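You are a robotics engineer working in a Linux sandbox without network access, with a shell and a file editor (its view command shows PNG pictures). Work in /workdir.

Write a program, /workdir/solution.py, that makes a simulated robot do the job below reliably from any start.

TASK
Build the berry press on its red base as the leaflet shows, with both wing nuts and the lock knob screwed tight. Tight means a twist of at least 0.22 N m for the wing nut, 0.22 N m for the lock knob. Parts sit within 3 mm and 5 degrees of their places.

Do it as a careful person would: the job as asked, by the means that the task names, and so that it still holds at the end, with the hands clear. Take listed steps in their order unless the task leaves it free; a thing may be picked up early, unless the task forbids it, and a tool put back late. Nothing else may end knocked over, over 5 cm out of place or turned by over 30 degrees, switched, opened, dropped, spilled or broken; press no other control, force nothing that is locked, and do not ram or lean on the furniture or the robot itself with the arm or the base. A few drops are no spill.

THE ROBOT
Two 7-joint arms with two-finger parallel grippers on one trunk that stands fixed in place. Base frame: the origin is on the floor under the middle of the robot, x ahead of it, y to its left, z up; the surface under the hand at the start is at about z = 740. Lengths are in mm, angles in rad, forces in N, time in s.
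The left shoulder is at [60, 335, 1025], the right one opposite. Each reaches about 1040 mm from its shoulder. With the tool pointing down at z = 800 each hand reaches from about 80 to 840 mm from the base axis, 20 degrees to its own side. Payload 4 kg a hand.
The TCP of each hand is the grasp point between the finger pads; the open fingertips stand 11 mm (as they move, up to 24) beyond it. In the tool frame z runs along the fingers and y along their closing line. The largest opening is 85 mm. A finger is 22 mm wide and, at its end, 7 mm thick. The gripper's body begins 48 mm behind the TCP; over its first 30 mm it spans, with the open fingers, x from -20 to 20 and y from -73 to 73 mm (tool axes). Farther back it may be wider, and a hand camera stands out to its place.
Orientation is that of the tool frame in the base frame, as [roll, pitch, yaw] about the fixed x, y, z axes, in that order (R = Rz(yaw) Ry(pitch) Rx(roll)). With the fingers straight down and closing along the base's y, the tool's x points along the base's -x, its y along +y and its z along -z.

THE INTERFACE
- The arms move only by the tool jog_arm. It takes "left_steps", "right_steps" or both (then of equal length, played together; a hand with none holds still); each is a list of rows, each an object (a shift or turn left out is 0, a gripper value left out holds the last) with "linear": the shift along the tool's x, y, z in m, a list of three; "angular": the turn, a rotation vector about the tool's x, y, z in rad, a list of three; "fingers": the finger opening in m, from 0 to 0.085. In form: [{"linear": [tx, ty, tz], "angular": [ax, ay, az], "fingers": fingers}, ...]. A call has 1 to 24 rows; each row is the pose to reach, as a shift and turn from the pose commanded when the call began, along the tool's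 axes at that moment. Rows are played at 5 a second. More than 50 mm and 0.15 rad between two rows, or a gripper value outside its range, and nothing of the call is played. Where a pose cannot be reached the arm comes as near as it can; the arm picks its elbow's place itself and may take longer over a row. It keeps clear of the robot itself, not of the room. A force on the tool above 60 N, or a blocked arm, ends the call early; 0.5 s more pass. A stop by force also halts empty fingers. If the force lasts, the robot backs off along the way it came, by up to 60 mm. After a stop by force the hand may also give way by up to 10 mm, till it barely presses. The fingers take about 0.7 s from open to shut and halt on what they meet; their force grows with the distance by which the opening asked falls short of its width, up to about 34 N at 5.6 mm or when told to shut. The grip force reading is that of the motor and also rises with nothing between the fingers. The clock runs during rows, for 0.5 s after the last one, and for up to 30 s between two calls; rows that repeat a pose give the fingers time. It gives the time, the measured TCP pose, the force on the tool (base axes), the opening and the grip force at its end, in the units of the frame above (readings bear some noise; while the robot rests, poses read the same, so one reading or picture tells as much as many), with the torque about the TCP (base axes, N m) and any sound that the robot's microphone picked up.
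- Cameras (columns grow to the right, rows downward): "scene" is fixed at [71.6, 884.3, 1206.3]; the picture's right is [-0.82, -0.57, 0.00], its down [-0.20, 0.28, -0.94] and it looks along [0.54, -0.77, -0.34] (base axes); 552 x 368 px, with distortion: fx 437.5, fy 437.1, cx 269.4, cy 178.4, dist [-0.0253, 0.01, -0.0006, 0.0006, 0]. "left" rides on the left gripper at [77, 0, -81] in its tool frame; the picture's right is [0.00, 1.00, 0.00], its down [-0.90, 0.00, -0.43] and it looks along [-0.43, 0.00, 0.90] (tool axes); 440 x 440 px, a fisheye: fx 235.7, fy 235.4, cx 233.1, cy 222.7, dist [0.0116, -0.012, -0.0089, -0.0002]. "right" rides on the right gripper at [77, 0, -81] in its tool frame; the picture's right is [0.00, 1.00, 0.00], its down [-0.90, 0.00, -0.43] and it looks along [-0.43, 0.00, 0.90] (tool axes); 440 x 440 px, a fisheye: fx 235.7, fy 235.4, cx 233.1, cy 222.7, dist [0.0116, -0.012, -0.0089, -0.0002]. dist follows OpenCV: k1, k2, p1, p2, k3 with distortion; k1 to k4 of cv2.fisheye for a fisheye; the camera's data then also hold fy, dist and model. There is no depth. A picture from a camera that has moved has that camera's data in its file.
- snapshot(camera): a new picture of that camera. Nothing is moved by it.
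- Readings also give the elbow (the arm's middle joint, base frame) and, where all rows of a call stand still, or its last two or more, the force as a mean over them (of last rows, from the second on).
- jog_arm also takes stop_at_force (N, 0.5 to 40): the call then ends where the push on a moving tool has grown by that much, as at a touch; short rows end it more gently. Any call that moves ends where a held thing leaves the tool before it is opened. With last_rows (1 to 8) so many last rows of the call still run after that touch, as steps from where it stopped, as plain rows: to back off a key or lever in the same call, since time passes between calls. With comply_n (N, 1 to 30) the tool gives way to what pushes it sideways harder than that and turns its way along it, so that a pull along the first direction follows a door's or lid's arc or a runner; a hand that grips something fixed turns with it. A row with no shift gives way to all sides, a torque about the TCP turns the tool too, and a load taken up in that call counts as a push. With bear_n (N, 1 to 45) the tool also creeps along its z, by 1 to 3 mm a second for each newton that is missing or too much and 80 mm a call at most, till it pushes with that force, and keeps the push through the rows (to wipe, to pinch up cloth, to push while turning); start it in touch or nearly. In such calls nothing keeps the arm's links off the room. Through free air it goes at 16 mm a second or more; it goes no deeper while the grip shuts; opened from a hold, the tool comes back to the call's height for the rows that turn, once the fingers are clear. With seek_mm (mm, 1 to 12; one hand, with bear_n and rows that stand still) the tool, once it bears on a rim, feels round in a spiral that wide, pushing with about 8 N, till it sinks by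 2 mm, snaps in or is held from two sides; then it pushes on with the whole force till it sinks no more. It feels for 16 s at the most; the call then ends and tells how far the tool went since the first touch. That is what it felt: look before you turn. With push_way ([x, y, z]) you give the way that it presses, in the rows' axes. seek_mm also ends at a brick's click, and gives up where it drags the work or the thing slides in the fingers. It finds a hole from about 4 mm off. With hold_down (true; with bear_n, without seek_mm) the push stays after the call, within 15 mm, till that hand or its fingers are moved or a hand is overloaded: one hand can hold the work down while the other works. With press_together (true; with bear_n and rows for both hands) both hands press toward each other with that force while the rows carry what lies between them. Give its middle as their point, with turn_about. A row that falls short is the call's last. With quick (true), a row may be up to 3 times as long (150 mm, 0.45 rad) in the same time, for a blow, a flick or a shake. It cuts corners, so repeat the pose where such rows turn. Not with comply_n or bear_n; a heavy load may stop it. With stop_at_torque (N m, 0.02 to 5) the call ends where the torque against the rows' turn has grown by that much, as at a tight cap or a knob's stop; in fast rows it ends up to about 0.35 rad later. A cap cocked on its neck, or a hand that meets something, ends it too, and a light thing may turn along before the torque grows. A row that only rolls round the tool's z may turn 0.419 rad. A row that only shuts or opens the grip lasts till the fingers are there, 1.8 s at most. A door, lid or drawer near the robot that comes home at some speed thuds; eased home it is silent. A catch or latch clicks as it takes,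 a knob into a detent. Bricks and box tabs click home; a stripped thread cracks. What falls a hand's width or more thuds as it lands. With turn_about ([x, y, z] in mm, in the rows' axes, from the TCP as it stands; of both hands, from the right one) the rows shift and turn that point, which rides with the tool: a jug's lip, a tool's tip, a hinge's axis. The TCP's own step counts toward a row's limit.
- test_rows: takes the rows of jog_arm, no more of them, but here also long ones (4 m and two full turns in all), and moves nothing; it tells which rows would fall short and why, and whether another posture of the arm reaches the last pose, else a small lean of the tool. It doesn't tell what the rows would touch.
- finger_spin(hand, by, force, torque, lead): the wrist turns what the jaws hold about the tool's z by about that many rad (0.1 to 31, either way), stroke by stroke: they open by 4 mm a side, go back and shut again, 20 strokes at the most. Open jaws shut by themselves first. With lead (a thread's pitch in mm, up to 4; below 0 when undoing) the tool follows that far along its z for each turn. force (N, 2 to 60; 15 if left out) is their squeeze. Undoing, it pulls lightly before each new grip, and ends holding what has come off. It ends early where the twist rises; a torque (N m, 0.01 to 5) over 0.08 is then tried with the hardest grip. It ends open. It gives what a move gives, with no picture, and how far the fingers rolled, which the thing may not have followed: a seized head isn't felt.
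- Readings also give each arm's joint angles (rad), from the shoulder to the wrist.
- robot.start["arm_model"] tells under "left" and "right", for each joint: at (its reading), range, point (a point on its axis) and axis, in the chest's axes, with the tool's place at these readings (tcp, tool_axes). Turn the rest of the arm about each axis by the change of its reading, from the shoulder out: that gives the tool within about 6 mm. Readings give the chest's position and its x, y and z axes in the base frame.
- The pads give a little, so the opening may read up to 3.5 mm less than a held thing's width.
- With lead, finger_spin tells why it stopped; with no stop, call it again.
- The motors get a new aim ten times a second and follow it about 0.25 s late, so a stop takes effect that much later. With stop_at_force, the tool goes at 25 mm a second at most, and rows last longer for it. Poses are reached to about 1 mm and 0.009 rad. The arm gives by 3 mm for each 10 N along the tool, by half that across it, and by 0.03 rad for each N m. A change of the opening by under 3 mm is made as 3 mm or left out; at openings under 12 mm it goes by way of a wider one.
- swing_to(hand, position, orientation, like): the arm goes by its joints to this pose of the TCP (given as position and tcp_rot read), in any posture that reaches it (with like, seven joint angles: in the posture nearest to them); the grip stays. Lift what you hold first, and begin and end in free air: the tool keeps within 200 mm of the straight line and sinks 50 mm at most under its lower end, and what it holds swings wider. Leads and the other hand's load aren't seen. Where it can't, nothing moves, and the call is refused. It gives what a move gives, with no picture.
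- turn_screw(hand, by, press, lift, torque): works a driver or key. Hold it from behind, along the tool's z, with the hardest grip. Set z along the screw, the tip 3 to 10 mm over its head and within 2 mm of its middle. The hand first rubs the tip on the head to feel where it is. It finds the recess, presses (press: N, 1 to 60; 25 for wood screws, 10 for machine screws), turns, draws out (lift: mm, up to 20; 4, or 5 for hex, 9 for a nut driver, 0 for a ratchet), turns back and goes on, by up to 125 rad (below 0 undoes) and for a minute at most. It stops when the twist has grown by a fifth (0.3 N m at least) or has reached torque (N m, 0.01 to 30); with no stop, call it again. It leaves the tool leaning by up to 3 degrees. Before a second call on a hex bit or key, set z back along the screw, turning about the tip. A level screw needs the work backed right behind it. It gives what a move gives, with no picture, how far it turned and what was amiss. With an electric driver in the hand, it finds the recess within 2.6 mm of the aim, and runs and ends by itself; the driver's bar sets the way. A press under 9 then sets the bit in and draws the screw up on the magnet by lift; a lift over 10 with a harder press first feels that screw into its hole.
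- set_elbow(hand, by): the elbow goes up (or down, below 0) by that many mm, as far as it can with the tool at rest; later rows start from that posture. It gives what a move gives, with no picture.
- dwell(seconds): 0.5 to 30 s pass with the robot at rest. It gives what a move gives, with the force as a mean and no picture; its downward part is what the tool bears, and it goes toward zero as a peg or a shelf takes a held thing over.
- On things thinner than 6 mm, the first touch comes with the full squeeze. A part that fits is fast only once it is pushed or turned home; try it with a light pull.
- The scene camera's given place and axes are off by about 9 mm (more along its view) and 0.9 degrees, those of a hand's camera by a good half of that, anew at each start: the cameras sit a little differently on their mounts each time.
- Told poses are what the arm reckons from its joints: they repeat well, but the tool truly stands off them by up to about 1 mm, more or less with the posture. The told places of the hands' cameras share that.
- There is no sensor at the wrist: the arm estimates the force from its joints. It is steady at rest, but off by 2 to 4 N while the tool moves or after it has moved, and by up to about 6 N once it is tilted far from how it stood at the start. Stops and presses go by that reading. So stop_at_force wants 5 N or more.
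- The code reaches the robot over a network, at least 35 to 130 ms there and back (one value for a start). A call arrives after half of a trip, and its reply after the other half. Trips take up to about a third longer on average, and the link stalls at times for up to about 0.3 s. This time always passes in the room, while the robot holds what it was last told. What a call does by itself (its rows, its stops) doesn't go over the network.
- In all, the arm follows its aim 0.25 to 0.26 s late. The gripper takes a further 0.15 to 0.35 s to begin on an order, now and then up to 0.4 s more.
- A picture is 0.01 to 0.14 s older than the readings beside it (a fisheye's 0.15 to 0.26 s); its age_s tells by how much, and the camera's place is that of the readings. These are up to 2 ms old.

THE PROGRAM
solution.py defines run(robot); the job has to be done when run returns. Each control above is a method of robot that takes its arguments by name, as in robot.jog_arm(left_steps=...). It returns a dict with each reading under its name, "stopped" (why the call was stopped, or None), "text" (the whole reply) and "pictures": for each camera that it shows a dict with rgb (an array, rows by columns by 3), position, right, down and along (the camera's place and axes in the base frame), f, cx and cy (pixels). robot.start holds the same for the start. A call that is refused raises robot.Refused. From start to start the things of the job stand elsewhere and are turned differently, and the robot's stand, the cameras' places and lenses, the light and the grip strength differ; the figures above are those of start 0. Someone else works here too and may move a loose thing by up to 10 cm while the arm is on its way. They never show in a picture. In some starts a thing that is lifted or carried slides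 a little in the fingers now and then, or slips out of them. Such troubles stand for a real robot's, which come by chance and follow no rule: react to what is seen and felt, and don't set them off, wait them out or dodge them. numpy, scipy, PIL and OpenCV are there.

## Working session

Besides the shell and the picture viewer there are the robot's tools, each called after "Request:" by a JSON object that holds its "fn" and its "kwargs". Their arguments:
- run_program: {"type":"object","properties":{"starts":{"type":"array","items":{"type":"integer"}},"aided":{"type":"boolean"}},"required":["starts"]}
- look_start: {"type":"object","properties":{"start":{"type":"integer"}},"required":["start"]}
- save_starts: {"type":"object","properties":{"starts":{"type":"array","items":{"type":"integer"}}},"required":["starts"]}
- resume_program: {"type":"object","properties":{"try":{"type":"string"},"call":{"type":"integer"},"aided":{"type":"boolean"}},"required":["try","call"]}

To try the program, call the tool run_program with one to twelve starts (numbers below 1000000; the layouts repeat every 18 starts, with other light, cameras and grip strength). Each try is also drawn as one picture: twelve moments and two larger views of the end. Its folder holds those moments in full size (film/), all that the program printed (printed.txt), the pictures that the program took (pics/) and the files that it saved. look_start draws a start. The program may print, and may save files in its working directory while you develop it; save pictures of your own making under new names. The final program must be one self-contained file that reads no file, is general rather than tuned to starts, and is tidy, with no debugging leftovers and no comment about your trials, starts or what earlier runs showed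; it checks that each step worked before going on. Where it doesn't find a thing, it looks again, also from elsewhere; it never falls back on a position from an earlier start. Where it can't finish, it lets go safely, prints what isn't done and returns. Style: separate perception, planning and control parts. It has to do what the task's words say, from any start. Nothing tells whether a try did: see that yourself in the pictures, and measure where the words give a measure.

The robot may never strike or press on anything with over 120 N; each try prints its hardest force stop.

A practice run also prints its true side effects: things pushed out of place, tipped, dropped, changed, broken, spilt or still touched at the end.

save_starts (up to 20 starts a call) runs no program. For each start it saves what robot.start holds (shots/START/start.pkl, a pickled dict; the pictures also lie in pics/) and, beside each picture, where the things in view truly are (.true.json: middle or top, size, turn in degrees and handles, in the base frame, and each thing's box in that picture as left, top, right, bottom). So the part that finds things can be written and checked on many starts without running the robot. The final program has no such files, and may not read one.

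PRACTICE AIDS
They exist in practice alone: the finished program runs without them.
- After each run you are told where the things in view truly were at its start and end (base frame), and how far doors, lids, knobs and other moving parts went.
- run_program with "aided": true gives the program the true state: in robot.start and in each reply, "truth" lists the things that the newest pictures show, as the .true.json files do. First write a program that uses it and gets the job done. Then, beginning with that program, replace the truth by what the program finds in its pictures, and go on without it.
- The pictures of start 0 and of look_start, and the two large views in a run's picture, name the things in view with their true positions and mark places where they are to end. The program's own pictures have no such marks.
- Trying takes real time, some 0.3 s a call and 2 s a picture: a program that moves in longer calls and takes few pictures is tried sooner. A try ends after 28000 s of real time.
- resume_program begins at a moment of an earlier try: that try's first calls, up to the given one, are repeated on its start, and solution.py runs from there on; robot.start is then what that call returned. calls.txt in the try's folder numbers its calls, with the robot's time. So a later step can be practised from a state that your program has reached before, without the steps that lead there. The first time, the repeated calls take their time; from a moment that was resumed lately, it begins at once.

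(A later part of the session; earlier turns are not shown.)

Request:
{"fn": "run_program", "kwargs": {"starts": [1013,1007,1000,1009], "aided": true}}

```text
start 1013: the program ran to its end; ended at 1074 s after 715 calls; force stops 0; side effects: none; picture: runs/010_start1013/film.png
truly, at the start (base frame, mm): berry press base middle [574.0, -16.0, 849.0], turned 177.0 degrees; oak stave middle [699.0, 173.0, 746.0], turned 40.0 degrees; oak stave middle [744.0, 42.0, 746.0], turned 18.0 degrees; oak stave middle [632.0, 448.0, 746.0], turned -83.0 degrees; oak stave middle [876.0, 248.0, 746.0], turned 27.0 degrees; oak stave middle [583.0, 330.0, 760.0], turned 36.0 degrees; oak stave middle [723.0, 117.0, 746.0], turned -119.0 degrees; oak stave middle [618.0, 182.0, 746.0], turned 83.0 degrees; oak stave middle [746.0, -102.0, 746.0], turned 146.0 degrees; basket hoop middle [497.0, 269.0, 751.0], turned 171.0 degrees; sieve sleeve middle [762.0, -242.0, 802.0], turned 116.0 degrees; wooden plunger middle [666.0, -468.0, 804.0], turned -99.0 degrees; press crossbar middle [449.0, -275.0, 799.0], turned -82.0 degrees; press handle middle [631.0, -214.0, 749.0], turned -108.0 degrees; wing nut middle [655.0, -336.0, 749.0], turned 16.0 degrees; wing nut middle [536.0, -332.0, 749.0], turned 149.0 degrees
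truly, at the end (base frame, mm): berry press base middle [574.0, -16.0, 849.0], turned 177.0 degrees; oak stave middle [699.0, 173.0, 746.0], turned 40.0 degrees; oak stave middle [744.0, 42.0, 746.0], turned 18.0 degrees; oak stave middle [632.0, 448.0, 746.0], turned -83.0 degrees; oak stave middle [876.0, 248.0, 746.0], turned 27.0 degrees; oak stave middle [583.0, 330.0, 760.0], turned 36.0 degrees; oak stave middle [723.0, 117.0, 746.0], turned -119.0 degrees; oak stave middle [618.0, 182.0, 746.0], turned 83.0 degrees; oak stave middle [746.0, -102.0, 746.0], turned -167.0 degrees; basket hoop middle [497.0, 269.0, 751.0], turned 171.0 degrees; sieve sleeve middle [762.0, -242.0, 802.0], turned 116.0 degrees; wooden plunger middle [666.0, -468.0, 804.0], turned -99.0 degrees; press crossbar middle [574.0, -29.0, 963.0], turned 177.0 degrees; press handle middle [574.0, -28.0, 993.0], turned -3.0 degrees; wing nut middle [467.0, -23.0, 961.0], turned -71.0 degrees; wing nut middle [679.0, -33.0, 962.0], turned 123.0 degrees
STUCK a lock knob could not be fitted

start 1007: the program ran to its end; ended at 1066 s after 733 calls; force stops 0; side effects: none; picture: runs/010_start1007/film.png
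truly, at the start (base frame, mm): berry press base middle [528.0, -10.0, 849.0], turned -88.0 degrees; oak stave middle [809.0, 150.0, 746.0], turned 69.0 degrees; oak stave middle [699.0, 14.0, 746.0], turned -74.0 degrees; oak stave middle [500.0, 437.0, 746.0], turned 107.0 degrees; oak stave middle [848.0, 373.0, 746.0], turned 80.0 degrees; oak stave middle [689.0, 18.0, 758.0], turned -82.0 degrees; oak stave middle [676.0, 137.0, 746.0], turned -145.0 degrees; oak stave middle [567.0, 337.0, 746.0], turned -110.0 degrees; oak stave middle [648.0, 372.0, 753.0], turned -94.0 degrees; basket hoop middle [501.0, 213.0, 751.0], turned -95.0 degrees; sieve sleeve middle [755.0, -197.0, 802.0], turned 30.0 degrees; wooden plunger middle [775.0, -469.0, 804.0], turned 22.0 degrees; press crossbar middle [521.0, -314.0, 789.0], turned 13.0 degrees; press handle middle [799.0, 4.0, 749.0], turned -100.0 degrees; wing nut middle [750.0, -372.0, 749.0], turned 99.0 degrees; wing nut middle [542.0, -551.0, 749.0], turned 90.0 degrees
truly, at the end (base frame, mm): berry press base middle [528.0, -10.0, 849.0], turned -88.0 degrees; oak stave middle [809.0, 150.0, 746.0], turned 69.0 degrees; oak stave middle [699.0, 14.0, 746.0], turned -74.0 degrees; oak stave middle [500.0, 437.0, 746.0], turned 107.0 degrees; oak stave middle [848.0, 373.0, 746.0], turned 80.0 degrees; oak stave middle [689.0, 18.0, 758.0], turned -82.0 degrees; oak stave middle [676.0, 137.0, 746.0], turned -145.0 degrees; oak stave middle [567.0, 337.0, 746.0], turned -110.0 degrees; oak stave middle [648.0, 372.0, 753.0], turned -94.0 degrees; basket hoop middle [501.0, 213.0, 751.0], turned -95.0 degrees; sieve sleeve middle [755.0, -197.0, 802.0], turned 30.0 degrees; wooden plunger middle [775.0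, -469.0, 804.0], turned 22.0 degrees; press crossbar middle [538.0, -10.0, 963.0], turned 92.0 degrees; press handle middle [539.0, -10.0, 993.0], turned -88.0 degrees; wing nut middle [543.0, -116.0, 966.0], turned 96.0 degrees; wing nut middle [535.0, 96.0, 958.0], turned -40.0 degrees
STUCK a lock knob could not be fitted

start 1000: the program ran to its end; ended at 67 s after 49 calls; force stops 0; side effects: none; picture: runs/010_start1000/film.png
truly, at the start (base frame, mm): berry press base middle [429.0, -514.0, 849.0], turned -43.0 degrees; oak stave middle [880.0, -241.0, 797.0], turned 127.0 degrees; oak stave middle [774.0, -272.0, 751.0], turned -70.0 degrees; oak stave middle [680.0, -91.0, 746.0], turned -29.0 degrees; oak stave middle [798.0, -506.0, 746.0], turned 103.0 degrees; oak stave middle [604.0, -348.0, 746.0], turned -96.0 degrees; oak stave middle [466.0, -332.0, 746.0], turned -29.0 degrees; oak stave middle [646.0, -563.0, 746.0], turned 93.0 degrees; oak stave middle [907.0, -383.0, 746.0], turned -127.0 degrees; basket hoop middle [577.0, -253.0, 751.0], turned 57.0 degrees; sieve sleeve middle [365.0, -716.0, 802.0], turned -157.0 degrees; wooden plunger middle [383.0, -903.0, 804.0], turned -144.0 degrees; press crossbar middle [125.0, -777.0, 755.0], turned -153.0 degrees; press handle middle [562.0, -673.0, 749.0], turned -171.0 degrees; wing nut middle [465.0, -810.0, 749.0], turned -63.0 degrees; wing nut middle [193.0, -893.0, 749.0], turned 169.0 degrees
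truly, at the end (base frame, mm): berry press base middle [429.0, -514.0, 849.0], turned -43.0 degrees; oak stave middle [880.0, -241.0, 797.0], turned 127.0 degrees; oak stave middle [774.0, -272.0, 751.0], turned -70.0 degrees; oak stave middle [680.0, -91.0, 746.0], turned -29.0 degrees; oak stave middle [798.0, -506.0, 746.0], turned 103.0 degrees; oak stave middle [604.0, -348.0, 746.0], turned -96.0 degrees; oak stave middle [466.0, -332.0, 746.0], turned -29.0 degrees; oak stave middle [646.0, -563.0, 746.0], turned 93.0 degrees; oak stave middle [907.0, -383.0, 746.0], turned -127.0 degrees; basket hoop middle [577.0, -253.0, 751.0], turned 57.0 degrees; sieve sleeve middle [365.0, -716.0, 802.0], turned -157.0 degrees; wooden plunger middle [383.0, -903.0, 804.0], turned -144.0 degrees; press crossbar middle [125.0, -777.0, 755.0], turned -153.0 degrees; press handle middle [562.0, -673.0, 749.0], turned -171.0 degrees; wing nut middle [465.0, -810.0, 749.0], turned -63.0 degrees; wing nut middle [193.0, -893.0, 749.0], turned 169.0 degrees
STUCK a crossbar could not be fitted

start 1009: the program ran to its end; ended at 1007 s after 643 calls; force stops 0; side effects: none; picture: runs/010_start1009/film.png
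truly, at the start (base frame, mm): berry press base middle [628.0, 1.0, 849.0], turned 0.0 degrees; oak stave middle [430.0, 110.0, 746.0], turned -19.0 degrees; oak stave middle [592.0, 162.0, 746.0], turned 98.0 degrees; oak stave middle [466.0, 455.0, 746.0], turned -45.0 degrees; oak stave middle [558.0, 229.0, 769.0], turned 179.0 degrees; oak stave middle [785.0, 186.0, 746.0], turned 125.0 degrees; oak stave middle [775.0, 441.0, 746.0], turned -149.0 degrees; oak stave middle [623.0, 539.0, 746.0], turned 49.0 degrees; oak stave middle [593.0, 418.0, 746.0], turned 85.0 degrees; basket hoop middle [527.0, 283.0, 751.0], turned -91.0 degrees; sieve sleeve middle [751.0, -161.0, 802.0], turned 92.0 degrees; wooden plunger middle [839.0, -323.0, 804.0], turned 46.0 degrees; press crossbar middle [470.0, -217.0, 797.0], turned -89.0 degrees; press handle middle [604.0, -235.0, 749.0], turned -62.0 degrees; wing nut middle [727.0, -352.0, 749.0], turned -25.0 degrees; wing nut middle [589.0, -379.0, 749.0], turned 122.0 degrees
truly, at the end (base frame, mm): berry press base middle [628.0, 1.0, 849.0], turned 0.0 degrees; oak stave middle [430.0, 110.0, 746.0], turned -19.0 degrees; oak stave middle [592.0, 162.0, 746.0], turned 98.0 degrees; oak stave middle [466.0, 455.0, 746.0], turned -45.0 degrees; oak stave middle [558.0, 229.0, 769.0], turned 179.0 degrees; oak stave middle [785.0, 186.0, 746.0], turned 125.0 degrees; oak stave middle [775.0, 441.0, 746.0], turned -149.0 degrees; oak stave middle [623.0, 539.0, 746.0], turned 49.0 degrees; oak stave middle [593.0, 418.0, 746.0], turned 85.0 degrees; basket hoop middle [527.0, 283.0, 751.0], turned -91.0 degrees; sieve sleeve middle [752.0, -163.0, 802.0], turned 92.0 degrees; wooden plunger middle [839.0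, -323.0, 804.0], turned 46.0 degrees; press crossbar middle [628.0, 13.0, 963.0], turned -180.0 degrees; press handle middle [628.0, 13.0, 993.0], turned -180.0 degrees; wing nut middle [522.0, 12.0, 958.0], turned 128.0 degrees; wing nut middle [734.0, 14.0, 960.0], turned -63.0 degrees
```

```bash
cd /workdir/runs; cut -c1-210 010_start1013/log.txt; echo; cat 010_start1000/log.txt | cut -c1-200 | head -20
```

```text
[47 69s]  missing {'rest': 1}
[47 69s] STATE survey cpu 16
[47 69s] FETCH crossbar at [ 449.2 -275.6  799.9] right tilt 12 w 10 cost -0.1 direct True slide [0. 0. 0.]
[52 90s]  confirm moved 0.2 turn 0.2 est-true [ 0.3 -0.7  1.2] tilt 0/0 yaw 97/-82
[62 102s]  in hand support 0.71 shown 0.85 moved [-0.1  0.8  0.4] turn [-0.3  0.   0.2] est-true [ 0.2 -0.6  0.9] tilt 0/0 yaw 97/-82
[66 109s]  in hand support 0.70 shown 0.85 moved [-0.1  0.   0. ] turn [ 0. -0. -0.] est-true [-0.6  0.6  0.6] tilt 0/0 yaw -3/178
[66 109s]  press [574.2 -17.5 849. ] est-true [ 0.2 -1.5 -0. ] tilt 0/0 yaw 177/177
[72 116s]  in hand support 0.69 shown 0.81 moved [-0.1 -0.2  0.5] turn [ 0.1 -0.1  0. ] est-true [0.  0.8 0.1] tilt 0/0 yaw -3/177
[72 116s]  release at [573.  -28.2 964.1] tool tilt 12 F [ 1.6  0.9 -4.9]
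[78 122s]  on seat support 0.72 shown 0.97 views 1 misfit 0.09 moved [-0.2 -0.1 -0. ] est-true [-0.6 -0.6  0.5] tilt 0/0 yaw -3/177
[78 122s] STATE crossbar cpu 18
[78 122s] FETCH wing nut at [ 536.1 -333.1  749.2] right tilt 0 w 43.6 cost 3.5 direct True slide [0. 0. 0.]
[82 130s]  confirm moved 0.6 turn 0.7 est-true [-0.2 -1.7  0.2] tilt 90/90 yaw 149/149
[92 141s]  in hand support 0.75 shown 0.98 moved [0.6 0.5 0.1] turn [-0.3 -0.2  0.7] est-true [-0.1 -1.3  0.3] tilt 90/90 yaw -32/148
[96 148s]  in hand support 0.65 shown 0.98 moved [ 0.  0. -0.] turn [-0.  -0.   0.1] est-true [ 0.3 -1.  -1.3] tilt 0/1 yaw -26/155
[96 148s]  press [574.1 -18.5 849. ] est-true [ 0.1 -2.5 -0. ] tilt 0/0 yaw 177/177
[102 156s]  in hand support 0.67 shown 0.99 moved [ 0.1 -0.1  0.3] turn [-0.1  0.2  0.1] est-true [ 0.4 -1.7 -0.3] tilt 0/4 yaw -25/155
[102 156s]  release at [679.4 -34.7 966.7] tool tilt 90 F [3.9 0.9 2.1]
[108 163s]  on seat support 0.66 shown 1.00 views 1 misfit 0.26 moved [ 0.4  0.7 -0.1] est-true [ 0.7 -1.3 -0.1] tilt 0/0 yaw -24/154
[108 163s] TWIST ('right', 9, array([ 0.5,  0.9, -0. ,  0.7,  0. ,  1.4, -0.1]))
[112 172s]  press [574.2 -17.3 849. ] est-true [ 0.2 -1.3 -0. ] tilt 0/0 yaw 177/177
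[112 172s]  on seat support 0.70 shown 0.91 views 1 misfit 0.10 moved [-0.1  0.   0.3] est-true [ 0.4 -0.8  0.3] tilt 0/0 yaw -27/154
[117 179s]   stroke 0 M 0.02 F [-0.4  2.   3. ] w 25.2 roll 1.94 None
[122 183s]   nut est-true [ 0.4 -0.9 -0. ] tilt 0/0 yaw -25/126
[127 196s]   stroke 1 M -0.03 F [2.3 0.5 1. ] w 25.6 roll 1.95 None
[132 200s]   nut est-true [ 0.4 -0.9  1. ] tilt 0/0 yaw -25/-53
[137 212s]   stroke 2 M 0.05 F [-1.1  0.5  0.7] w 25.2 roll 1.95 None
[142 216s]   nut est-true [ 0.4 -0.9  1. ] tilt 0/0 yaw -25/126
[147 228s]   stroke 3 M -0.09 F [0.5 1.4 2.6] w 25.6 roll 1.95 None
[152 231s]   nut est-true [ 0.4 -0.9  2. ] tilt 0/0 yaw -25/-55
[157 243s]   stroke 4 M 0.18 F [ 1.9  0.7 -0.2] w 25.6 roll 1.95 None
[162 247s]   nut est-true [ 0.4 -0.9  3. ] tilt 0/0 yaw -25/127
[167 261s]   stroke 5 M 0.13 F [0.2 0.2 2. ] w 25.2 roll 1.94 None
[172 265s]   nut est-true [ 0.4 -0.9  3. ] tilt 0/0 yaw -25/-55
[177 278s]   stroke 6 M 0.07 F [-0.9  0.4  0.3] w 25.2 roll 1.35 None
[179 280s]   tight M 0.10 F [-0.5 -0.2  0. ] w 25.2 roll 1.39 st axes: [[1.0, 0.0, 0.0], [0.0, 1.0, 0.0], [0.0, 0.0, 1.0]]
[181 282s]   tight M 0.06 F [-0.6  1.2  0.2] w 25.6 roll 1.44 st axes: [[1.0, 0.0, 0.0], [0.0, 1.0, 0.0], [0.0, 0.0, 1.0]]
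[183 284s]   tight M -0.05 F [ 0.   1.3 -0.4] w 25.6 roll 1.49 st axes: [[1.0, 0.0, 0.0], [0.0, 1.0, 0.0], [0.0, 0.0, 1.0]]
[185 286s]   tight M 0.02 F [0.5 1.6 0.3] w 25.6 roll 1.55 st axes: [[1.0, 0.0, 0.0], [0.0, 1.0, 0.0], [0.0, 0.0, 1.0]]
[187 287s]   tight M 0.03 F [-0.3 -0.3  0.4] w 25.6 roll 1.59 st axes: [[1.0, 0.0, 0.0], [0.0, 1.0, 0.0], [0.0, 0.0, 1.0]]
[189 289s]   tight M -0.01 F [0.1 0.4 0.1] w 25.6 roll 1.65 st axes: [[1.0, 0.0, 0.0], [0.0, 1.0, 0.0], [0.0, 0.0, 1.0]]
[191 291s]   tight M -0.04 F [-0.2  0.2  0.2] w 25.6 roll 1.70 st axes: [[1.0, 0.0, 0.0], [0.0, 1.0, 0.0], [0.0, 0.0, 1.0]]
[193 293s]   tight M -0.04 F [ 1.1  1.6 -0.3] w 25.2 roll 1.75 : [[1.0, 0.0, 0.0], [0.0, 1.0, -0.0001], [0.0, 0.0001, 1.0]]
[195 295s]   tight M 0.04 F [-0.6 -0.4  0.6] w 25.2 roll 1.80 st axes: [[1.0, 0.0, 0.0], [0.0, 1.0, 0.0], [0.0, 0.0, 1.0]]
[197 297s]   tight M -0.06 F [ 0.6 -0.9  1.2] w 25.6 roll 1.84 : [[1.0, 0.0, -0.0001], [0.0, 1.0, 0.0], [0.0001, 0.0, 1.0]]
[199 299s]   tight M 0.03 F [-0.1 -0.7  1.8] w 25.2 roll 1.90 st axes: [[1.0, 0.0, 0.0], [0.0, 1.0, 0.0], [0.0, 0.0, 1.0]]
[201 301s]   tight M 0.00 F [0.7 0.  1.6] w 25.2 roll 1.95 : [[1.0, 0.0, 0.0], [0.0, 1.0, -0.0001], [0.0, 0.0001, 1.0]]
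[203 302s]   tight M 0.09 F [-0.4 -0.5  1.5] w 25.2 roll 2.00 st axes: [[1.0, 0.0, 0.0], [0.0, 1.0, 0.0], [0.0, 0.0, 1.0]]
[205 304s]   tight M 0.14 F [-1.  -0.5  1.5] w 25.2 roll 2.04 st axes: [[1.0, 0.0, 0.0], [0.0, 1.0, 0.0], [0.0, 0.0, 1.0]]
[210 309s]   nut est-true [ 0.4 -0.9  4. ] tilt 0/0 yaw -25/123
[210 309s] STATE wing nut cpu 22
[210 309s] FETCH wing nut at [ 655.7 -336.3  749.2] right tilt 0 w 43.6 cost 3.5 direct True slide [0. 0. 0.]
[215 319s]  confirm moved 0.2 turn 0.5 est-true [ 0.9 -0.3  0.2] tilt 90/90 yaw 16/16
[225 330s]  in hand support 0.65 shown 0.98 moved [ 0.9  0.2 -0.4] turn [ 0.3  0.1 -1.3] est-true [ 0.4 -0.4  0.2] tilt 90/90 yaw -163/18
[230 341s]  in hand support 0.67 shown 0.98 moved [-0.5  0.1 -0.1] turn [ 0.   0.  -0.2] est-true [-0.6 -1.   0.3] tilt 1/1 yaw -3/178
[230 341s]  press [573.5 -18.5 849. ] est-true [-0.5 -2.5 -0. ] tilt 0/0 yaw 177/177
[235 346s]  in hand support 0.62 shown 0.84 moved [0.5 0.1 0.1] turn [-0.1  0.1 -0. ] est-true [-0.1 -0.7  0.1] tilt 0/0 yaw -3/178
[235 346s]  release at [466.9 -23.7 966.1] tool tilt 90 F [ 3.4 -0.1 -0.5]
[241 352s]  on seat support 0.73 shown 0.92 views 1 misfit 0.62 moved [0.4 1.8 0. ] est-true [0.5 0.5 0. ] tilt 0/0 yaw -2/178
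[241 352s] TWIST ('right', 0, array([ 0.7,  0.5,  0. ,  1.4, -0. ,  1.2,  0.1]))
[245 365s]  press [574.3 -17.6 849. ] est-true [ 0.3 -1.6 -0. ] tilt 0/0 yaw 177/177
[245 365s]  on seat support 0.69 shown 0.95 views 1 misfit 0.13 moved [-0.1 -0.4 -0.1] est-true [ 0.8 -0.8 -0.1] tilt 0/0 yaw -2/178
[250 372s]   stroke 0 M 0.05 F [-1.1  0.6  0.4] w 25.2 roll 1.95 None
[255 376s]   nut est-true [ 0.8 -0.5 -0. ] tilt 0/0 yaw -3/156
[260 390s]   stroke 1 M 0.02 F [ 1.8 -0.9  1.1] w 25.2 roll 1.95 None
[265 395s]   nut est-true [ 0.8 -0.5  1. ] tilt 0/0 yaw -3/-25
[270 407s]   stroke 2 M 0.11 F [-0.1  1.2  1.3] w 25.2 roll 1.95 None
[275 411s]   nut est-true [ 0.8 -0.5  1. ] tilt 0/0 yaw -3/156
[280 422s]   stroke 3 M 0.03 F [ 1.2 -0.6  2.3] w 25.2 roll 1.95 None
[285 426s]   nut est-true [ 0.8 -0.5  2. ] tilt 0/0 yaw -3/-25
[290 440s]   stroke 4 M 0.06 F [0.1 0.2 0.7] w 25.6 roll 1.95 None
[295 443s]   nut est-true [ 0.8 -0.5  3. ] tilt 0/0 yaw -3/156
[300 456s]   stroke 5 M -0.10 F [-1.5 -0.2  0. ] w 25.6 roll 1.95 None
[305 460s]   nut est-true [ 0.8 -0.5  3. ] tilt 0/0 yaw -3/-24
[310 473s]   stroke 6 M -0.02 F [-1.4 -0.5  0. ] w 25.6 roll 1.95 None
[315 477s]   nut est-true [ 0.8 -0.5  4. ] tilt 0/0 yaw -3/156
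[320 492s]   stroke 7 M 0.08 F [ 0.3  2.2 -0.1] w 25.6 roll 1.95 None
[325 496s]   nut est-true [ 0.8 -0.5  4. ] tilt 0/0 yaw -3/-26
[330 505s]   stroke 8 M 0.08 F [-0.6 -0.1  1. ] w 25.2 roll -1.11 None
[332 506s]   tight M 0.06 F [-0.7  1.2  1.2] w 25.2 roll -1.06 st axes: [[1.0, 0.0, 0.0], [0.0, 1.0, 0.0], [0.0, 0.0, 1.0]]
[334 508s]   tight M 0.08 F [-1.   0.2  1.8] w 25.2 roll -1.01 st axes: [[1.0, 0.0, 0.0], [0.0, 1.0, 0.0], [0.0, 0.0, 1.0]]
[336 510s]   tight M 0.05 F [-0.1  0.5  2.7] w 25.2 roll -0.96 st axes: [[1.0, 0.0, 0.0], [0.0, 1.0, 0.0], [0.0, 0.0, 1.0]]
[338 512s]   tight M 0.09 F [-0.5  0.7  2.9] w 25.6 roll -0.92 st axes: [[1.0, 0.0, 0.0], [0.0, 1.0, 0.0], [0.0, 0.0, 1.0]]
[340 514s]   tight M -0.00 F [-0.4  0.4  2.7] w 25.6 roll -0.87 st axes: [[1.0, 0.0, 0.0], [0.0, 1.0, 0.0], [0.0, 0.0, 1.0]]
[342 516s]   tight M 0.02 F [-2.1  0.4  1.1] w 25.6 roll -0.81 st axes: [[1.0, 0.0, 0.0], [0.0, 1.0, 0.0], [0.0, 0.0, 1.0]]
[344 517s]   tight M -0.02 F [-2.1  0.3  1.6] w 25.6 roll -0.76 st axes: [[1.0, 0.0, 0.0], [0.0, 1.0, 0.0], [0.0, 0.0, 1.0]]
[346 519s]   tight M -0.03 F [-1.8  0.6  1.4] w 25.6 roll -0.71 st axes: [[1.0, 0.0, 0.0], [0.0, 1.0, 0.0], [0.0, 0.0, 1.0]]
[348 521s]   tight M 0.01 F [-0.6  0.4  1.5] w 25.6 roll -0.66 st axes: [[1.0, 0.0, 0.0], [0.0, 1.0, 0.0], [0.0, 0.0, 1.0]]
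[350 523s]   tight M 0.03 F [ 0.1 -0.1  2.1] w 25.2 roll -0.62 st axes: [[1.0, 0.0, 0.0], [0.0, 1.0, 0.0], [0.0, 0.0, 1.0]]
[352 524s]   tight M 0.04 F [0.6 0.6 1.1] w 25.2 roll -0.56 st axes: [[1.0, 0.0, 0.0], [0.0, 1.0, 0.0], [0.0, 0.0, 1.0]]
[354 526s]   tight M -0.03 F [ 1.3 -0.5  1.7] w 25.2 roll -0.52 st axes: [[1.0, 0.0, 0.0], [0.0, 1.0, 0.0], [0.0, 0.0, 1.0]]
[356 528s]   tight M 0.00 F [ 1.5 -1.8  3.2] w 25.2 roll -0.47 st axes: [[1.0, 0.0, 0.0], [0.0, 1.0, 0.0], [0.0, 0.0, 1.0]]
[358 530s]   tight M -0.03 F [ 0.3 -1.5  3.1] w 25.2 roll -0.41 st axes: [[1.0, 0.0, 0.0], [0.0, 1.0, 0.0], [0.0, 0.0, 1.0]]
[363 534s]   nut est-true [ 0.8 -0.5  5. ] tilt 0/0 yaw -3/-71
[363 534s] STATE wing nut cpu 30
[363 534s] FETCH handle at [ 632.2 -214.6  749.3] right tilt 12 w 23.0 cost -1.3 direct True slide [0. 0. 0.]
[368 544s]  confirm moved 0.8 turn 0.0 est-true [ 0.5 -0.1  0.2] tilt 0/0 yaw 72/-108
[378 555s]  in hand support 0.65 shown 0.82 moved [-0.3  0.3 -0.6] turn [ 0.2 -0.2 -0.2] est-true [-0.3  0.1  0.1] tilt 0/0 yaw 72/-108
[382 563s]  in hand support 0.54 shown 0.91 moved [ 0.1  0.5 -0.4] turn [ 0.  -0.1 -0.1] est-true [-0.7 -1.   0.3] tilt 0/0 yaw 177/-3
[382 563s]  press [573.8 -29.3 963.5] est-true [ 0.8 -0.3  0.5] tilt 0/0 yaw -3/177
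[388 569s]  in hand support 0.60 shown 0.90 moved [0. 0. 0.] turn [-0.   0.   0.1] est-true [-0.1 -1.4  0.7] tilt 0/0 yaw 177/-3
[388 569s]  release at [573.9 -29.4 994.7] tool tilt 12 F [-0.3  0.2  0.8]
[394 576s]  on seat support 0.75 shown 0.99 views 1 misfit 0.22 moved [ 0.6 -0.3  0.1] est-true [ 0.4 -1.6  0.3] tilt 1/0 yaw 177/-3
[394 576s] STATE handle cpu 32
[394 576s] FETCH lock knob at [813.8 377.8 754. ] left tilt 12 w 30 cost 0.9 direct True slide [0. 0. 0.]
[399 586s]  confirm moved 1.9 turn 0.0 no truth
[409 596s]  in hand support 0.84 shown 0.80 moved [-3.5  0.5  4.5] turn [  1.  -15.9   0.4] no truth
[413 602s]  in hand support 0.72 shown 0.80 moved [ 0.1 -0.1  0.1] turn [-0. -0. -0.] no truth
[413 602s]  press [574.5 -28.8 963.5] est-true [0.5 0.2 0.5] tilt 0/0 yaw -3/177
[418 607s]  in hand support 0.69 shown 0.80 moved [-0.   0.1 -0.1] turn [ 0. -0.  0.] no truth
[418 607s]  release at [ 573.8  -28.8 1024.2] tool tilt 28 F [-0.8 -0.6  0.3]
[424 613s]  on seat support 0.49 shown 1.00 views 1 misfit 1.60 moved [ 2.9 -3.7  0.8] no truth
[430 620s]  on seat support 0.26 shown 1.00 views 3 misfit 0.77 moved [-1.4 -1.7 -0.7] no truth
[430 620s] MISHAP the lock knob is not seated
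[430 620s] SEARCH NEAR [ 574.5  -28.8 1023.5]
[444 643s]  missing {'lock knob': 1}
[444 643s] SEARCH EVERYWHERE lock knob
[475 686s]  missing {}
[475 686s] FETCH lock knob at [ 533.  -267.8  754. ] right tilt 12 w 30 cost 0.0 direct True slide [0. 0. 0.]
[479 694s] MISHAP the lock knob is not where it was
[481 697s] SEARCH NEAR [ 533.  -267.8  754. ]
[491 715s]  missing {'lock knob': 1}
[491 715s] SEARCH EVERYWHERE lock knob
[523 762s]  missing {}
[523 762s] FETCH lock knob at [ 532.8 -268.1  754. ] right tilt 12 w 30 cost 0.0 direct True slide [0. 0. 0.]
[527 772s] MISHAP the lock knob is not where it was
[529 775s] SEARCH NEAR [ 532.8 -268.1  754. ]
[539 794s]  missing {'lock knob': 1}
[539 794s] SEARCH EVERYWHERE lock knob
[571 841s]  missing {}
[571 841s] FETCH lock knob at [ 533.1 -268.   754. ] right tilt 12 w 30 cost 0.0 direct True slide [0. 0. 0.]
[575 850s] MISHAP the lock knob is not where it was
[577 852s] SEARCH NEAR [ 533.1 -268.   754. ]
[587 871s]  missing {'lock knob': 1}
[587 871s] SEARCH EVERYWHERE lock knob
[619 918s]  missing {}
[619 918s] FETCH lock knob at [ 532.9 -268.   754. ] right tilt 12 w 30 cost 0.0 direct True slide [0. 0. 0.]
[623 928s] MISHAP the lock knob is not where it was
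[625 930s] SEARCH NEAR [ 532.9 -268.   754. ]
[635 948s]  missing {'lock knob': 1}
[635 948s] SEARCH EVERYWHERE lock knob
[667 994s]  missing {}
[667 994s] FETCH lock knob at [ 532.9 -268.4  754. ] right tilt 12 w 30 cost 0.0 direct True slide [0. 0. 0.]
[671 1004s] MISHAP the lock knob is not where it was
[673 1006s] SEARCH NEAR [ 532.9 -268.4  754. ]
[683 1024s]  missing {'lock knob': 1}
[683 1024s] SEARCH EVERYWHERE lock knob
[715 1074s]  missing {}
[715 1074s] STUCK a lock knob could not be fitted
[715 1074s] END cpu 75

[49 67s]  missing {}
[49 67s] STATE survey cpu 19
[49 67s] FETCH crossbar at [ 124.7 -776.6  755. ] right tilt 30 w 14 cost 3.7 direct True slide [0. 0. 0.]
[49 67s] MISHAP no free route
[49 67s] FETCH crossbar at [ 124.7 -776.6  755. ] right tilt 30 w 14 cost 3.7 direct True slide [0. 0. 0.]
[49 67s] MISHAP no free route
[49 67s] FETCH crossbar at [ 124.7 -776.6  755. ] right tilt 30 w 14 cost 3.7 direct True slide [0. 0. 0.]
[49 67s] MISHAP no free route
[49 67s] FETCH crossbar at [ 124.7 -776.6  755. ] right tilt 30 w 14 cost 3.7 direct True slide [0. 0. 0.]
[49 67s] MISHAP no free route
[49 67s] FETCH crossbar at [ 124.7 -776.6  755. ] right tilt 30 w 14 cost 3.7 direct True slide [0. 0. 0.]
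[49 67s] MISHAP no free route
[49 67s] FETCH crossbar at [ 124.7 -776.6  755. ] right tilt 30 w 14 cost 3.7 direct True slide [0. 0. 0.]
[49 67s] MISHAP no free route
[49 67s] FETCH crossbar at [ 124.7 -776.6  755. ] right tilt 30 w 14 cost 3.7 direct True slide [0. 0. 0.]
[49 67s] MISHAP no free route
[49 67s] FETCH crossbar at [ 124.7 -776.6  755. ] right tilt 30 w 14 cost 3.7 direct True slide [0. 0. 0.]
[49 67s] MISHAP no free route
[49 67s] FETCH crossbar at [ 124.7 -776.6  755. ] right tilt 30 w 14 cost 3.7 direct True slide [0. 0. 0.]
[49 67s] MISHAP no free route
```

```bash
cd /workdir/runs; for s in 1007 1009; do echo == $s; grep -v 'tight M\|SEARCH\|missing' 010_start$s/log.txt | cut -c1-150 | awk '/stroke/{printf "%s M%s r%s | ", $4,$6,$(NF-1); next} /  nut est/{printf "z%s y%s\n", $(NF-4),$NF; next} {print}' | grep -v 'press \[\|STATE' | head -120; done; grep -n 'stop_at_torque' 010_start1013/calls.log | sed -n '6,8p;15,17p' | cut -c1-300
```

```text
== 1007
[46 64s] FETCH crossbar at [ 520.6 -314.1  789.5] right tilt 0 w 10 cost -0.2 direct True slide [0. 0. 0.]
[51 90s]  confirm moved 0.3 turn 0.0 est-true [-0.1 -0.2  0.5] tilt 0/0 yaw 13/13
[61 101s]  in hand support 0.65 shown 0.82 moved [ 0.2  0.5 -0.8] turn [ 0.4  0.2 -0.2] est-true [0.4 0.1 0.4] tilt 0/0 yaw 12/12
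[65 108s]  in hand support 0.70 shown 0.81 moved [ 0.2  0.1 -0.2] turn [-0.3 -0.2  0.1] est-true [-0.2  0.9  1. ] tilt 1/1 yaw 92/92
[71 116s]  in hand support 0.67 shown 0.78 moved [-0.1  0.   0.3] turn [ 0.  -0.2  0.1] est-true [ 0.3  0.7 -0. ] tilt 0/0 yaw 92/92
[71 116s]  release at [538.3  -9.3 964. ] tool tilt 0 F [ 1.1  0.7 -1.3]
[77 123s]  on seat support 0.73 shown 0.97 views 1 misfit 0.25 moved [-0.6  0.5  0.1] est-true [0.3 0.9 0.6] tilt 0/0 yaw 92/92
[77 123s] FETCH wing nut at [ 749.3 -371.5  749.2] right tilt 0 w 43.6 cost 4.1 direct True slide [0. 0. 0.]
[82 132s]  confirm moved 0.9 turn 0.6 est-true [-1.3 -0.2  0.2] tilt 90/90 yaw 99/99
[92 144s]  in hand support 0.72 shown 0.99 moved [ 0.1  0.4 -0.9] turn [-0.8 -0.4  0.6] est-true [-0.3 -0.7  0.6] tilt 91/91 yaw -81/98
[100 162s]  in hand support 0.78 shown 0.98 moved [0.1 0.  0.2] turn [-0.1 -0.   0.1] est-true [ 0.3 -0.7 -1.2] tilt 0/0 yaw -20/159
[105 168s]  in hand support 0.76 shown 0.99 moved [-0.  -0.1 -0. ] turn [-0.1 -0.   0.2] est-true [ 0.3 -0.  -0.4] tilt 0/1 yaw -21/159
[105 168s]  release at [ 543.3 -116.   966.6] tool tilt 91 F [ 2.2  4.3 -4.1]
[111 174s]  on seat support 0.70 shown 1.00 views 1 misfit 0.26 moved [-0.4 -0.7 -0.1] est-true [ 0.2 -0.5 -0.1] tilt 0/0 yaw -21/159
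[111 174s] TWIST ('right', 0, array([ 0.4,  0.6, -0. ,  1.3,  0. ,  1.3, -0. ]))
[115 186s]  on seat support 0.76 shown 0.97 views 1 misfit 0.17 moved [ 0.1 -0.5 -0.1] est-true [-0.  -0.3 -0.1] tilt 0/0 yaw -21/159
0 M0.06 r1.90 | z] y-20/96
[153 224s] FETCH wing nut at [ 542.1 -551.1  749.2] right tilt 8 w 43.6 cost 5.9 direct True slide [0. 0. 0.]
[157 232s]  confirm moved 1.3 turn 0.6 est-true [-1.1 -0.3  0.2] tilt 90/90 yaw 90/90
[167 243s]  in hand support 0.75 shown 0.98 moved [ 0.6  0.6 -0.1] turn [-0.1 -0.1 -0.1] est-true [-0.1 -0.6  1.4] tilt 90/90 yaw -90/90
[172 252s]  in hand support 0.73 shown 0.96 moved [-0.1  0.2  0.2] turn [0. 0. 0.] est-true [-1.1 -0.5 -0.5] tilt 0/0 yaw -110/70
[177 258s]  in hand support 0.69 shown 0.98 moved [ 0.2 -0.2  0.1] turn [-0.   0.   0.2] est-true [-0.7 -0.  -0.2] tilt 0/0 yaw -110/70
[177 258s]  release at [534.3  96.  966.8] tool tilt 82 F [ 0.6  2.8 -1.8]
[183 264s]  on seat support 0.72 shown 1.00 views 1 misfit 0.21 moved [ 0.4  0.2 -0.4] est-true [-0.2 -0.1 -0.4] tilt 1/0 yaw -109/70
[183 264s] TWIST ('left', 0, array([ 0.5,  0.6,  0. ,  1.3, -0. ,  1.3, -0.1]))
[188 280s]  on seat support 0.81 shown 0.86 views 1 misfit 0.17 moved [-0.4  0.3 -0.1] est-true [ 0.4 -0.5 -0.1] tilt 0/0 yaw -110/70
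0 M0.11 r1.95 | z] y-110/-92
1 M0.08 r1.95 | z] y-110/88
2 M0.12 r1.95 | z] y-110/-91
3 M0.18 r1.95 | z] y-110/88
4 M0.16 r1.95 | z] y-110/-95
5 M0.09 r1.95 | z] y-110/88
6 M0.20 r1.94 | z] y-110/-92
7 M0.11 r1.95 | z] y-110/88
8 M0.19 r1.95 | z] y-110/-92
9 M0.09 r1.95 | z] y-110/88
10 M0.07 r1.95 | z] y-110/-92
11 M0.10 r1.95 | z] y-110/88
12 M0.03 r0.48 | z] y-110/-41
[346 510s] SHOVE handle at [799.3   3.7 749.3] left tilt 34 slide [-34.4 -83.1   0. ]
[351 521s]  confirm moved 1.7 turn 0.3 est-true [ 2.  -0.5  0.2] tilt 0/0 yaw 79/-100
[368 552s] FETCH handle at [782.1 -62.  749.3] left tilt 36 w 23.0 cost 3.3 direct True slide [0. 0. 0.]
[373 566s]  confirm moved 0.8 turn 0.2 est-true [ 1.9 -0.   0.2] tilt 0/0 yaw 105/-75
[383 578s]  in hand support 0.71 shown 0.86 moved [ 0.5  0.5 -0.9] turn [0.1 0.5 0. ] est-true [1.6 1.8 0.2] tilt 1/0 yaw 104/-76
[387 584s]  in hand support 0.77 shown 0.82 moved [2.1 0.1 2.6] turn [-0.5  0.1  0.5] est-true [1.5 1.4 0.7] tilt 1/1 yaw 92/-88
[393 591s]  in hand support 0.74 shown 0.77 moved [-0. -0. -0.] turn [0. 0. 0.] est-true [1.5 0.9 0.4] tilt 0/1 yaw 92/-88
[393 591s]  release at [540.5  -9.1 994.4] tool tilt 37 F [1.6 1.7 3. ]
[399 597s]  on seat support 0.78 shown 0.94 views 1 misfit 0.22 moved [ 0.3 -0.6  0.1] est-true [ 1.4 -0.7  0.4] tilt 0/0 yaw 92/-88
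[399 597s] FETCH lock knob at [629.  404.5 754. ] left tilt 12 w 30 cost 0.1 direct True slide [0. 0. 0.]
[403 603s]  confirm moved 1.8 turn 0.0 no truth
[413 615s]  in hand support 0.80 shown 0.82 moved [-1.9  0.7  4.2] turn [  0.8 -16.2   0.3] no truth
[418 624s]  in hand support 0.66 shown 0.82 moved [ 0.   0.  -0.1] turn [0. 0. 0.] no truth
[423 629s]  in hand support 0.69 shown 0.82 moved [ 0.  -0.  -0.3] turn [-0.  0. -0.] no truth
[423 629s]  release at [ 539.3  -10.7 1025. ] tool tilt 28 F [ 1.3 -0.7  1. ]
[429 636s]  on seat support 0.57 shown 1.00 views 1 misfit 2.42 moved [ 2.5  1.2 -6.7] no truth
[435 643s]  on seat support 0.33 shown 1.00 views 3 misfit 0.42 moved [ 1.   0.6 -0.5] no truth
[435 643s] MISHAP the lock knob is not seated
[445 662s] FETCH lock knob at [640.7 -55.7 754. ] right tilt 0 w 30 cost 11.1 direct False slide [0. 0. 0.]
[450 677s]  confirm moved 1.8 turn 0.0 no truth
[460 689s]  in hand support 0.62 shown 0.76 moved [-2.4  0.6  2.6] turn [ 0.1 -0.1  0. ] no truth
[460 689s] SET DOWN
[464 695s]  in hand support 0.56 shown 0.76 moved [-0.1 -0.1  0.5] turn [-0. -0. -0.] no truth
[466 698s]  release at [ 620.6 -305.   753.3] tool tilt 0 F [ 1.7 -0.1  0.7]
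[472 704s]  confirm moved 2.4 turn 0.1 no truth
[472 704s] FETCH lock knob at [ 622.  -303.1  754. ] right tilt 0 w 30 cost 14.3 direct False slide [0. 0. 0.]
[476 712s]  confirm moved 1.1 turn 0.4 no truth
[486 724s]  in hand support 0.64 shown 0.76 moved [-3.3  0.6  3.4] turn [-0.1  0.  -0. ] no truth
[486 724s] SET DOWN
[490 730s]  in hand support 0.64 shown 0.79 moved [-0.4  0.1  0.3] turn [-0. -0.  0.] no truth
[492 733s]  release at [ 620.9 -304.7  754.5] tool tilt 0 F [-0.6  0.7  0.6]
[498 739s]  confirm moved 2.5 turn 0.1 no truth
[498 739s] FETCH lock knob at [ 619.7 -307.3  754. ] right tilt 0 w 30 cost 14.3 direct False slide [0. 0. 0.]
[502 748s]  confirm moved 0.9 turn 0.5 no truth
[512 759s]  in hand support 0.61 shown 0.76 moved [-2.4  0.4  3.4] turn [ 0.1 -0.  -0. ] no truth
[512 759s] SET DOWN
[516 765s]  in hand support 0.55 shown 0.76 moved [-0.2  0.1  0.2] turn [ 0. -0. -0.] no truth
[518 768s]  release at [ 620.6 -305.   754.2] tool tilt 0 F [1.5 0.1 0.5]
[524 775s]  confirm moved 2.3 turn 0.3 no truth
[524 775s] FETCH lock knob at [ 619.9 -302.7  754. ] right tilt 0 w 30 cost 14.3 direct False slide [0. 0. 0.]
[528 783s]  confirm moved 1.1 turn 0.5 no truth
[538 795s]  in hand support 0.62 shown 0.76 moved [-2.4  0.5  2.6] turn [ 0.1  0.1 -0. ] no truth
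[538 795s] SET DOWN
[542 801s]  in hand support 0.51 shown 0.76 moved [-0.   0.1  0.2] turn [ 0.  -0.1 -0. ] no truth
[544 804s]  release at [ 620.4 -304.6  754. ] tool tilt 0 F [0.4 1.1 0.9]
[550 811s]  confirm moved 3.1 turn 0.6 no truth
[550 811s] FETCH lock knob at [ 618.8 -302.3  754. ] right tilt 0 w 30 cost 14.3 direct False slide [0. 0. 0.]
[554 820s]  confirm moved 1.6 turn 0.1 no truth
[564 831s]  in hand support 0.60 shown 0.76 moved [-2.9  0.5  3.5] turn [-0.1 -0.2 -0. ] no truth
[564 831s] SET DOWN
[568 835s]  in hand support 0.65 shown 0.78 moved [-0.2  0.   0.2] turn [ 0.  0. -0.] no truth
[570 838s]  release at [ 620.9 -305.   753.9] tool tilt 0 F [ 1.6 -0.2 -0.8]
[576 844s]  confirm moved 3.3 turn 0.1 no truth
[576 844s] FETCH lock knob at [ 623.6 -306.2  754. ] right tilt 0 w 30 cost 14.3 direct False slide [0. 0. 0.]
[580 851s]  confirm moved 0.3 turn 0.1 no truth
[590 863s]  in hand support 0.63 shown 0.76 moved [-2.8  0.6  2.9] turn [-0.2  0.3  0. ] no truth
[590 863s] SET DOWN
[594 867s]  in hand support 0.58 shown 0.76 moved [-0.  -0.1  0.3] turn [-0. -0.  0.] no truth
[596 870s]  release at [ 619.9 -304.8  753.3] tool tilt 0 F [ 0.1  0.4 -0.4]
[602 876s]  confirm moved 3.2 turn 0.1 no truth
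[602 876s] FETCH lock knob at [ 623.4 -303.4  754. ] right tilt 0 w 30 cost 14.3 direct False slide [0. 0. 0.]
[606 883s]  confirm moved 0.5 turn 0.3 no truth
[616 895s]  in hand support 0.63 shown 0.76 moved [-2.8  0.4  2.3] turn [ 0.  0. -0.] no truth
[616 895s] SET DOWN
[620 900s]  in hand support 0.67 shown 0.76 moved [-0.2  0.1  0.3] turn [ 0. -0. -0.] no truth
[622 903s]  release at [ 620.7 -305.2  753.2] tool tilt 0 F [-0.1 -0.2  1. ]
[628 909s]  confirm moved 3.4 turn 0.2 no truth
[628 909s] FETCH lock knob at [ 622.2 -307.8  754. ] right tilt 0 w 30 cost 14.3 direct False slide [0. 0. 0.]
[632 916s]  confirm moved 0.8 turn 0.5 no truth
[642 928s] MISHAP the lock knob has slipped out
[686 995s] FETCH lock knob at [ 737.7 -281.2  754. ] right tilt 12 w 30 cost 0.0 direct True slide [0. 0. 0.]
[690 1007s] MISHAP the lock knob is not where it was
[733 1066s] STUCK a lock knob could not be fitted
[733 1066s] END cpu 81
== 1009
[46 66s] FETCH crossbar at [ 468.5 -217.2  796.7] left tilt 27 w 10 cost -0.0 direct True slide [0. 0. 0.]
[50 98s]  confirm moved 1.2 turn 0.3 est-true [-1.3  0.2  0.8] tilt 11/11 yaw 91/-89
[60 110s]  in hand support 0.72 shown 0.86 moved [-1.3  0.6  1.6] turn [ 0.  -0.9  0. ] est-true [-0.6  0.4  1.1] tilt 11/11 yaw -89/-89
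[65 122s]  in hand support 0.63 shown 0.85 moved [-1.6 -0.   0.5] turn [ 0.1 -0.4  0. ] est-true [ 0.2 -0.8  2. ] tilt 1/2 yaw -180/-180
[71 130s]  in hand support 0.61 shown 0.81 moved [ 0.2 -0.1  0.7] turn [ 0.2 -0.3 -0.1] est-true [ 1.1 -0.5  0.7] tilt 0/1 yaw -180/-180
[71 130s]  release at [628.1  13.5 964.7] tool tilt 22 F [-2.6 -0.4 -2. ]
[77 138s]  on seat support 0.69 shown 0.97 views 1 misfit 0.12 moved [ 0.  -0.4  0. ] est-true [-0.2 -0.9  0.5] tilt 0/0 yaw -180/-180
[77 138s] FETCH wing nut at [ 586.9 -379.5  749.2] right tilt 0 w 43.6 cost 4.1 direct True slide [0. 0. 0.]
[82 148s]  confirm moved 0.8 turn 0.7 est-true [-1.7 -1.1  0.2] tilt 90/90 yaw 123/122
[92 160s]  in hand support 0.73 shown 0.98 moved [0.  0.4 0.1] turn [-0.3 -0.2  1.5] est-true [-0.5 -1.7 -0.3] tilt 90/90 yaw -59/120
[100 175s]  in hand support 0.81 shown 0.99 moved [-0.1 -0.1  0.1] turn [-0. -0.  0.] est-true [ 0.4 -1.2 -1.5] tilt 0/1 yaw -22/158
[105 180s]  in hand support 0.80 shown 0.99 moved [ 0.2 -0.   0.3] turn [-0.   0.1  0.1] est-true [ 0.9 -1.2 -1.3] tilt 0/3 yaw -23/158
[105 180s]  release at [733.9  11.8 966.7] tool tilt 90 F [ 3.  -2.1 -1.3]
[111 186s]  on seat support 0.79 shown 1.00 views 1 misfit 0.30 moved [-0.2  0.4 -0.8] est-true [-0.2 -2.3 -0.8] tilt 0/0 yaw -22/158
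[111 186s] TWIST ('right', 21, array([ 0.5,  0.9, -0. ,  0.8,  0. ,  1.1, -0.1]))
[115 195s]  on seat support 0.75 shown 0.90 views 1 misfit 0.24 moved [ 0.6 -0.4  0.2] est-true [-1.1 -1.6  0.2] tilt 0/0 yaw -22/158
0 M-0.20 r1.95 | z] y-22/127
1 M-0.25 r1.95 | z] y-22/-54
2 M0.05 r1.95 | z] y-22/127
3 M-0.06 r1.95 | z] y-22/-55
4 M0.01 r1.95 | z] y-22/127
5 M-0.08 r1.96 | z] y-22/-53
6 M-0.24 r1.96 | z] y-22/127
7 M-0.05 r1.95 | z] y-22/-55
8 M0.01 r1.94 | z] y-22/127
9 M-0.02 r1.33 | z] y-22/-63
[243 392s] FETCH wing nut at [ 725.8 -352.6  749.2] right tilt 0 w 43.6 cost 3.5 direct True slide [0. 0. 0.]
[248 401s]  confirm moved 0.9 turn 0.3 est-true [-0.5 -1.2  0.2] tilt 90/90 yaw -25/-25
[258 413s]  in hand support 0.71 shown 0.95 moved [0.7 0.8 0.1] turn [ 0.1 -0.4  0. ] est-true [-0.3 -1.3  0.3] tilt 90/90 yaw 155/-25
[263 423s]  in hand support 0.70 shown 0.96 moved [-0.1 -0.2  0.2] turn [-0.   0.1 -0. ] est-true [-0.3  0.   0.4] tilt 0/0 yaw 1/-180
[268 428s]  in hand support 0.68 shown 0.83 moved [ 0.5 -0.   0.8] turn [ 0.  -0.1 -0.1] est-true [-0.3 -1.2  0.1] tilt 0/5 yaw 1/-180
[268 428s]  release at [520.7  10.8 967.1] tool tilt 90 F [ 4.2 -0.3 -0.8]
[274 434s]  on seat support 0.77 shown 0.91 views 1 misfit 0.71 moved [0.5 2.1 0.1] est-true [-0.7 -0.5  0.1] tilt 0/0 yaw -1/178
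[274 434s] TWIST ('right', 0, array([ 0.6,  0.7, -0. ,  1.1,  0. ,  1.4,  0.1]))
[278 447s]  on seat support 0.71 shown 0.92 views 1 misfit 0.26 moved [ 0.7 -0.2 -0.4] est-true [-0.4 -1.2 -0.4] tilt 0/0 yaw -3/178
0 M-0.20 r1.95 | z] y0/156
1 M-0.07 r1.95 | z] y0/-25
2 M-0.05 r1.95 | z] y0/156
3 M-0.16 r1.95 | z] y0/-25
4 M-0.09 r1.95 | z] y0/155
5 M0.05 r1.95 | z] y0/-24
6 M-0.01 r1.95 | z] y0/154
7 M-0.21 r1.95 | z] y0/-26
8 M0.06 r1.95 | z] y0/156
9 M0.08 r1.95 | z] y0/-26
10 M0.01 r1.95 | z] y0/155
11 M-0.11 r1.95 | z] y0/-24
12 M0.06 r1.88 | z] y0/128
[436 683s] FETCH handle at [ 602.3 -235.4  749.3] right tilt 12 w 23.0 cost 0.5 direct True slide [0. 0. 0.]
[440 688s]  confirm moved 0.8 turn 0.0 est-true [-1.3  0.4  0.3] tilt 0/0 yaw 118/-62
[450 700s]  in hand support 0.72 shown 0.83 moved [ 0.1  0.5 -1.3] turn [-0.2 -0.  -0.3] est-true [-0.8 -0.4  0.7] tilt 0/0 yaw -61/-61
[455 713s]  in hand support 0.67 shown 0.91 moved [0.1 0.3 0. ] turn [ 0.1 -0.   0.4] est-true [-0.  -0.1  0.2] tilt 0/1 yaw -180/-180
[461 721s]  in hand support 0.64 shown 0.86 moved [-0.   0.1 -0.1] turn [-0.   0.  -0.1] est-true [0.  0.3 0.8] tilt 0/1 yaw -180/-179
[461 721s]  release at [627.   14.3 994.8] tool tilt 12 F [ 1.1 -0.8  0.2]
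[467 727s]  on seat support 0.74 shown 0.99 views 1 misfit 0.14 moved [ 0.1  0.  -0.4] est-true [ 0.9 -0.4 -0.2] tilt 0/0 yaw -180/-179
[467 727s] FETCH lock knob at [811.6 319.4 754. ] left tilt 12 w 30 cost 1.0 direct True slide [0. 0. 0.]
[473 741s]  confirm moved 1.2 turn 0.0 no truth
[483 753s]  in hand support 0.77 shown 0.82 moved [-3.8  0.6  2.6] turn [ -0.2 -18.9  -0.1] no truth
[487 760s]  in hand support 0.71 shown 0.82 moved [-0.1  0.   0.2] turn [ 0. -0.  0.] no truth
[492 766s]  in hand support 0.71 shown 0.82 moved [-0.  -0.  -0.1] turn [ 0. -0.  0.] no truth
[492 766s]  release at [ 628.7   12.3 1024.2] tool tilt 31 F [ 0.2 -0.1 -0.2]
[498 772s]  on seat support 0.49 shown 1.00 views 1 misfit 0.49 moved [ 1.2 -0.8 -0.1] no truth
[498 772s] TWIST ('left', 12, array([ 0.5,  0.7,  0. ,  0.9,  0. ,  1.3, -0.1]))
0 M0.08 r-0.90 | [511 792s]   knob no truth
1 M0.04 r-0.90 | [520 808s]   knob no truth
2 M-0.14 r-0.90 | [528 822s]   knob no truth
3 M0.05 r-0.91 | [537 838s]   knob no truth
4 M0.13 r-0.90 | [545 854s]   knob no truth
5 M-0.11 r-0.91 | [554 870s]   knob no truth
6 M-0.08 r-0.90 | [562 884s]   knob no truth
7 M0.02 r-0.90 | [571 901s]   knob no truth
8 M0.01 r-0.90 | [579 916s]   knob no truth
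9 M-0.05 r-0.90 | [588 934s]   knob no truth
10 M0.01 r-0.89 | [596 950s]   knob no truth
11 M-0.04 r-0.90 | [605 966s]   knob no truth
12 M-0.09 r0.65 | [641 1004s]   knob no truth
[643 1007s] END cpu 42
166:166 259.7 jog_arm {'stop_at_torque': 0.25} r 16 p[677.1 -35.2 975.8] F[0.9 0.7 2.8] M[-0.03, -0.12, -0.12] w25.6/1.1 q7 -1.721 
176:176 277.2 jog_arm {'stop_at_torque': 0.25} r 16 p[677.1 -34.6 976.4] F[-0.9  0.4  0.3] M[-0.04, -0.14, -0.08] w25.2/0.1 q7 -1.295 stopped in row 14 (right hand): the torque grew by the amount asked; the commanded pose is now the measured on
249:249 370.7 jog_arm {'stop_at_torque': 0.25} r 5 p[467.8 -23.4 977.4] F[-0.7  0.9  0.3] M[-0.1, -0.26, -0.04] w25.6/0.5 q7 -1.539 
319:319 490.9 jog_arm {'stop_at_torque': 0.25} r 16 p[467.5 -23.2 977.2] F[-1.9  2.5  1.1] M[-0.09, -0.32, -0.06] w25.2/0.8 q7 -1.546 
329:329 503.7 jog_arm {'stop_at_torque': 0.25} r 16 p[466.3 -22.  976.3] F[-0.5 -0.2  1. ] M[0.05, -0.12, -0.07] w25.2/0.1 q7 1.026 stopped in row 5 (right hand): the torque grew by the amount asked; the commanded pose is now the measured one
```

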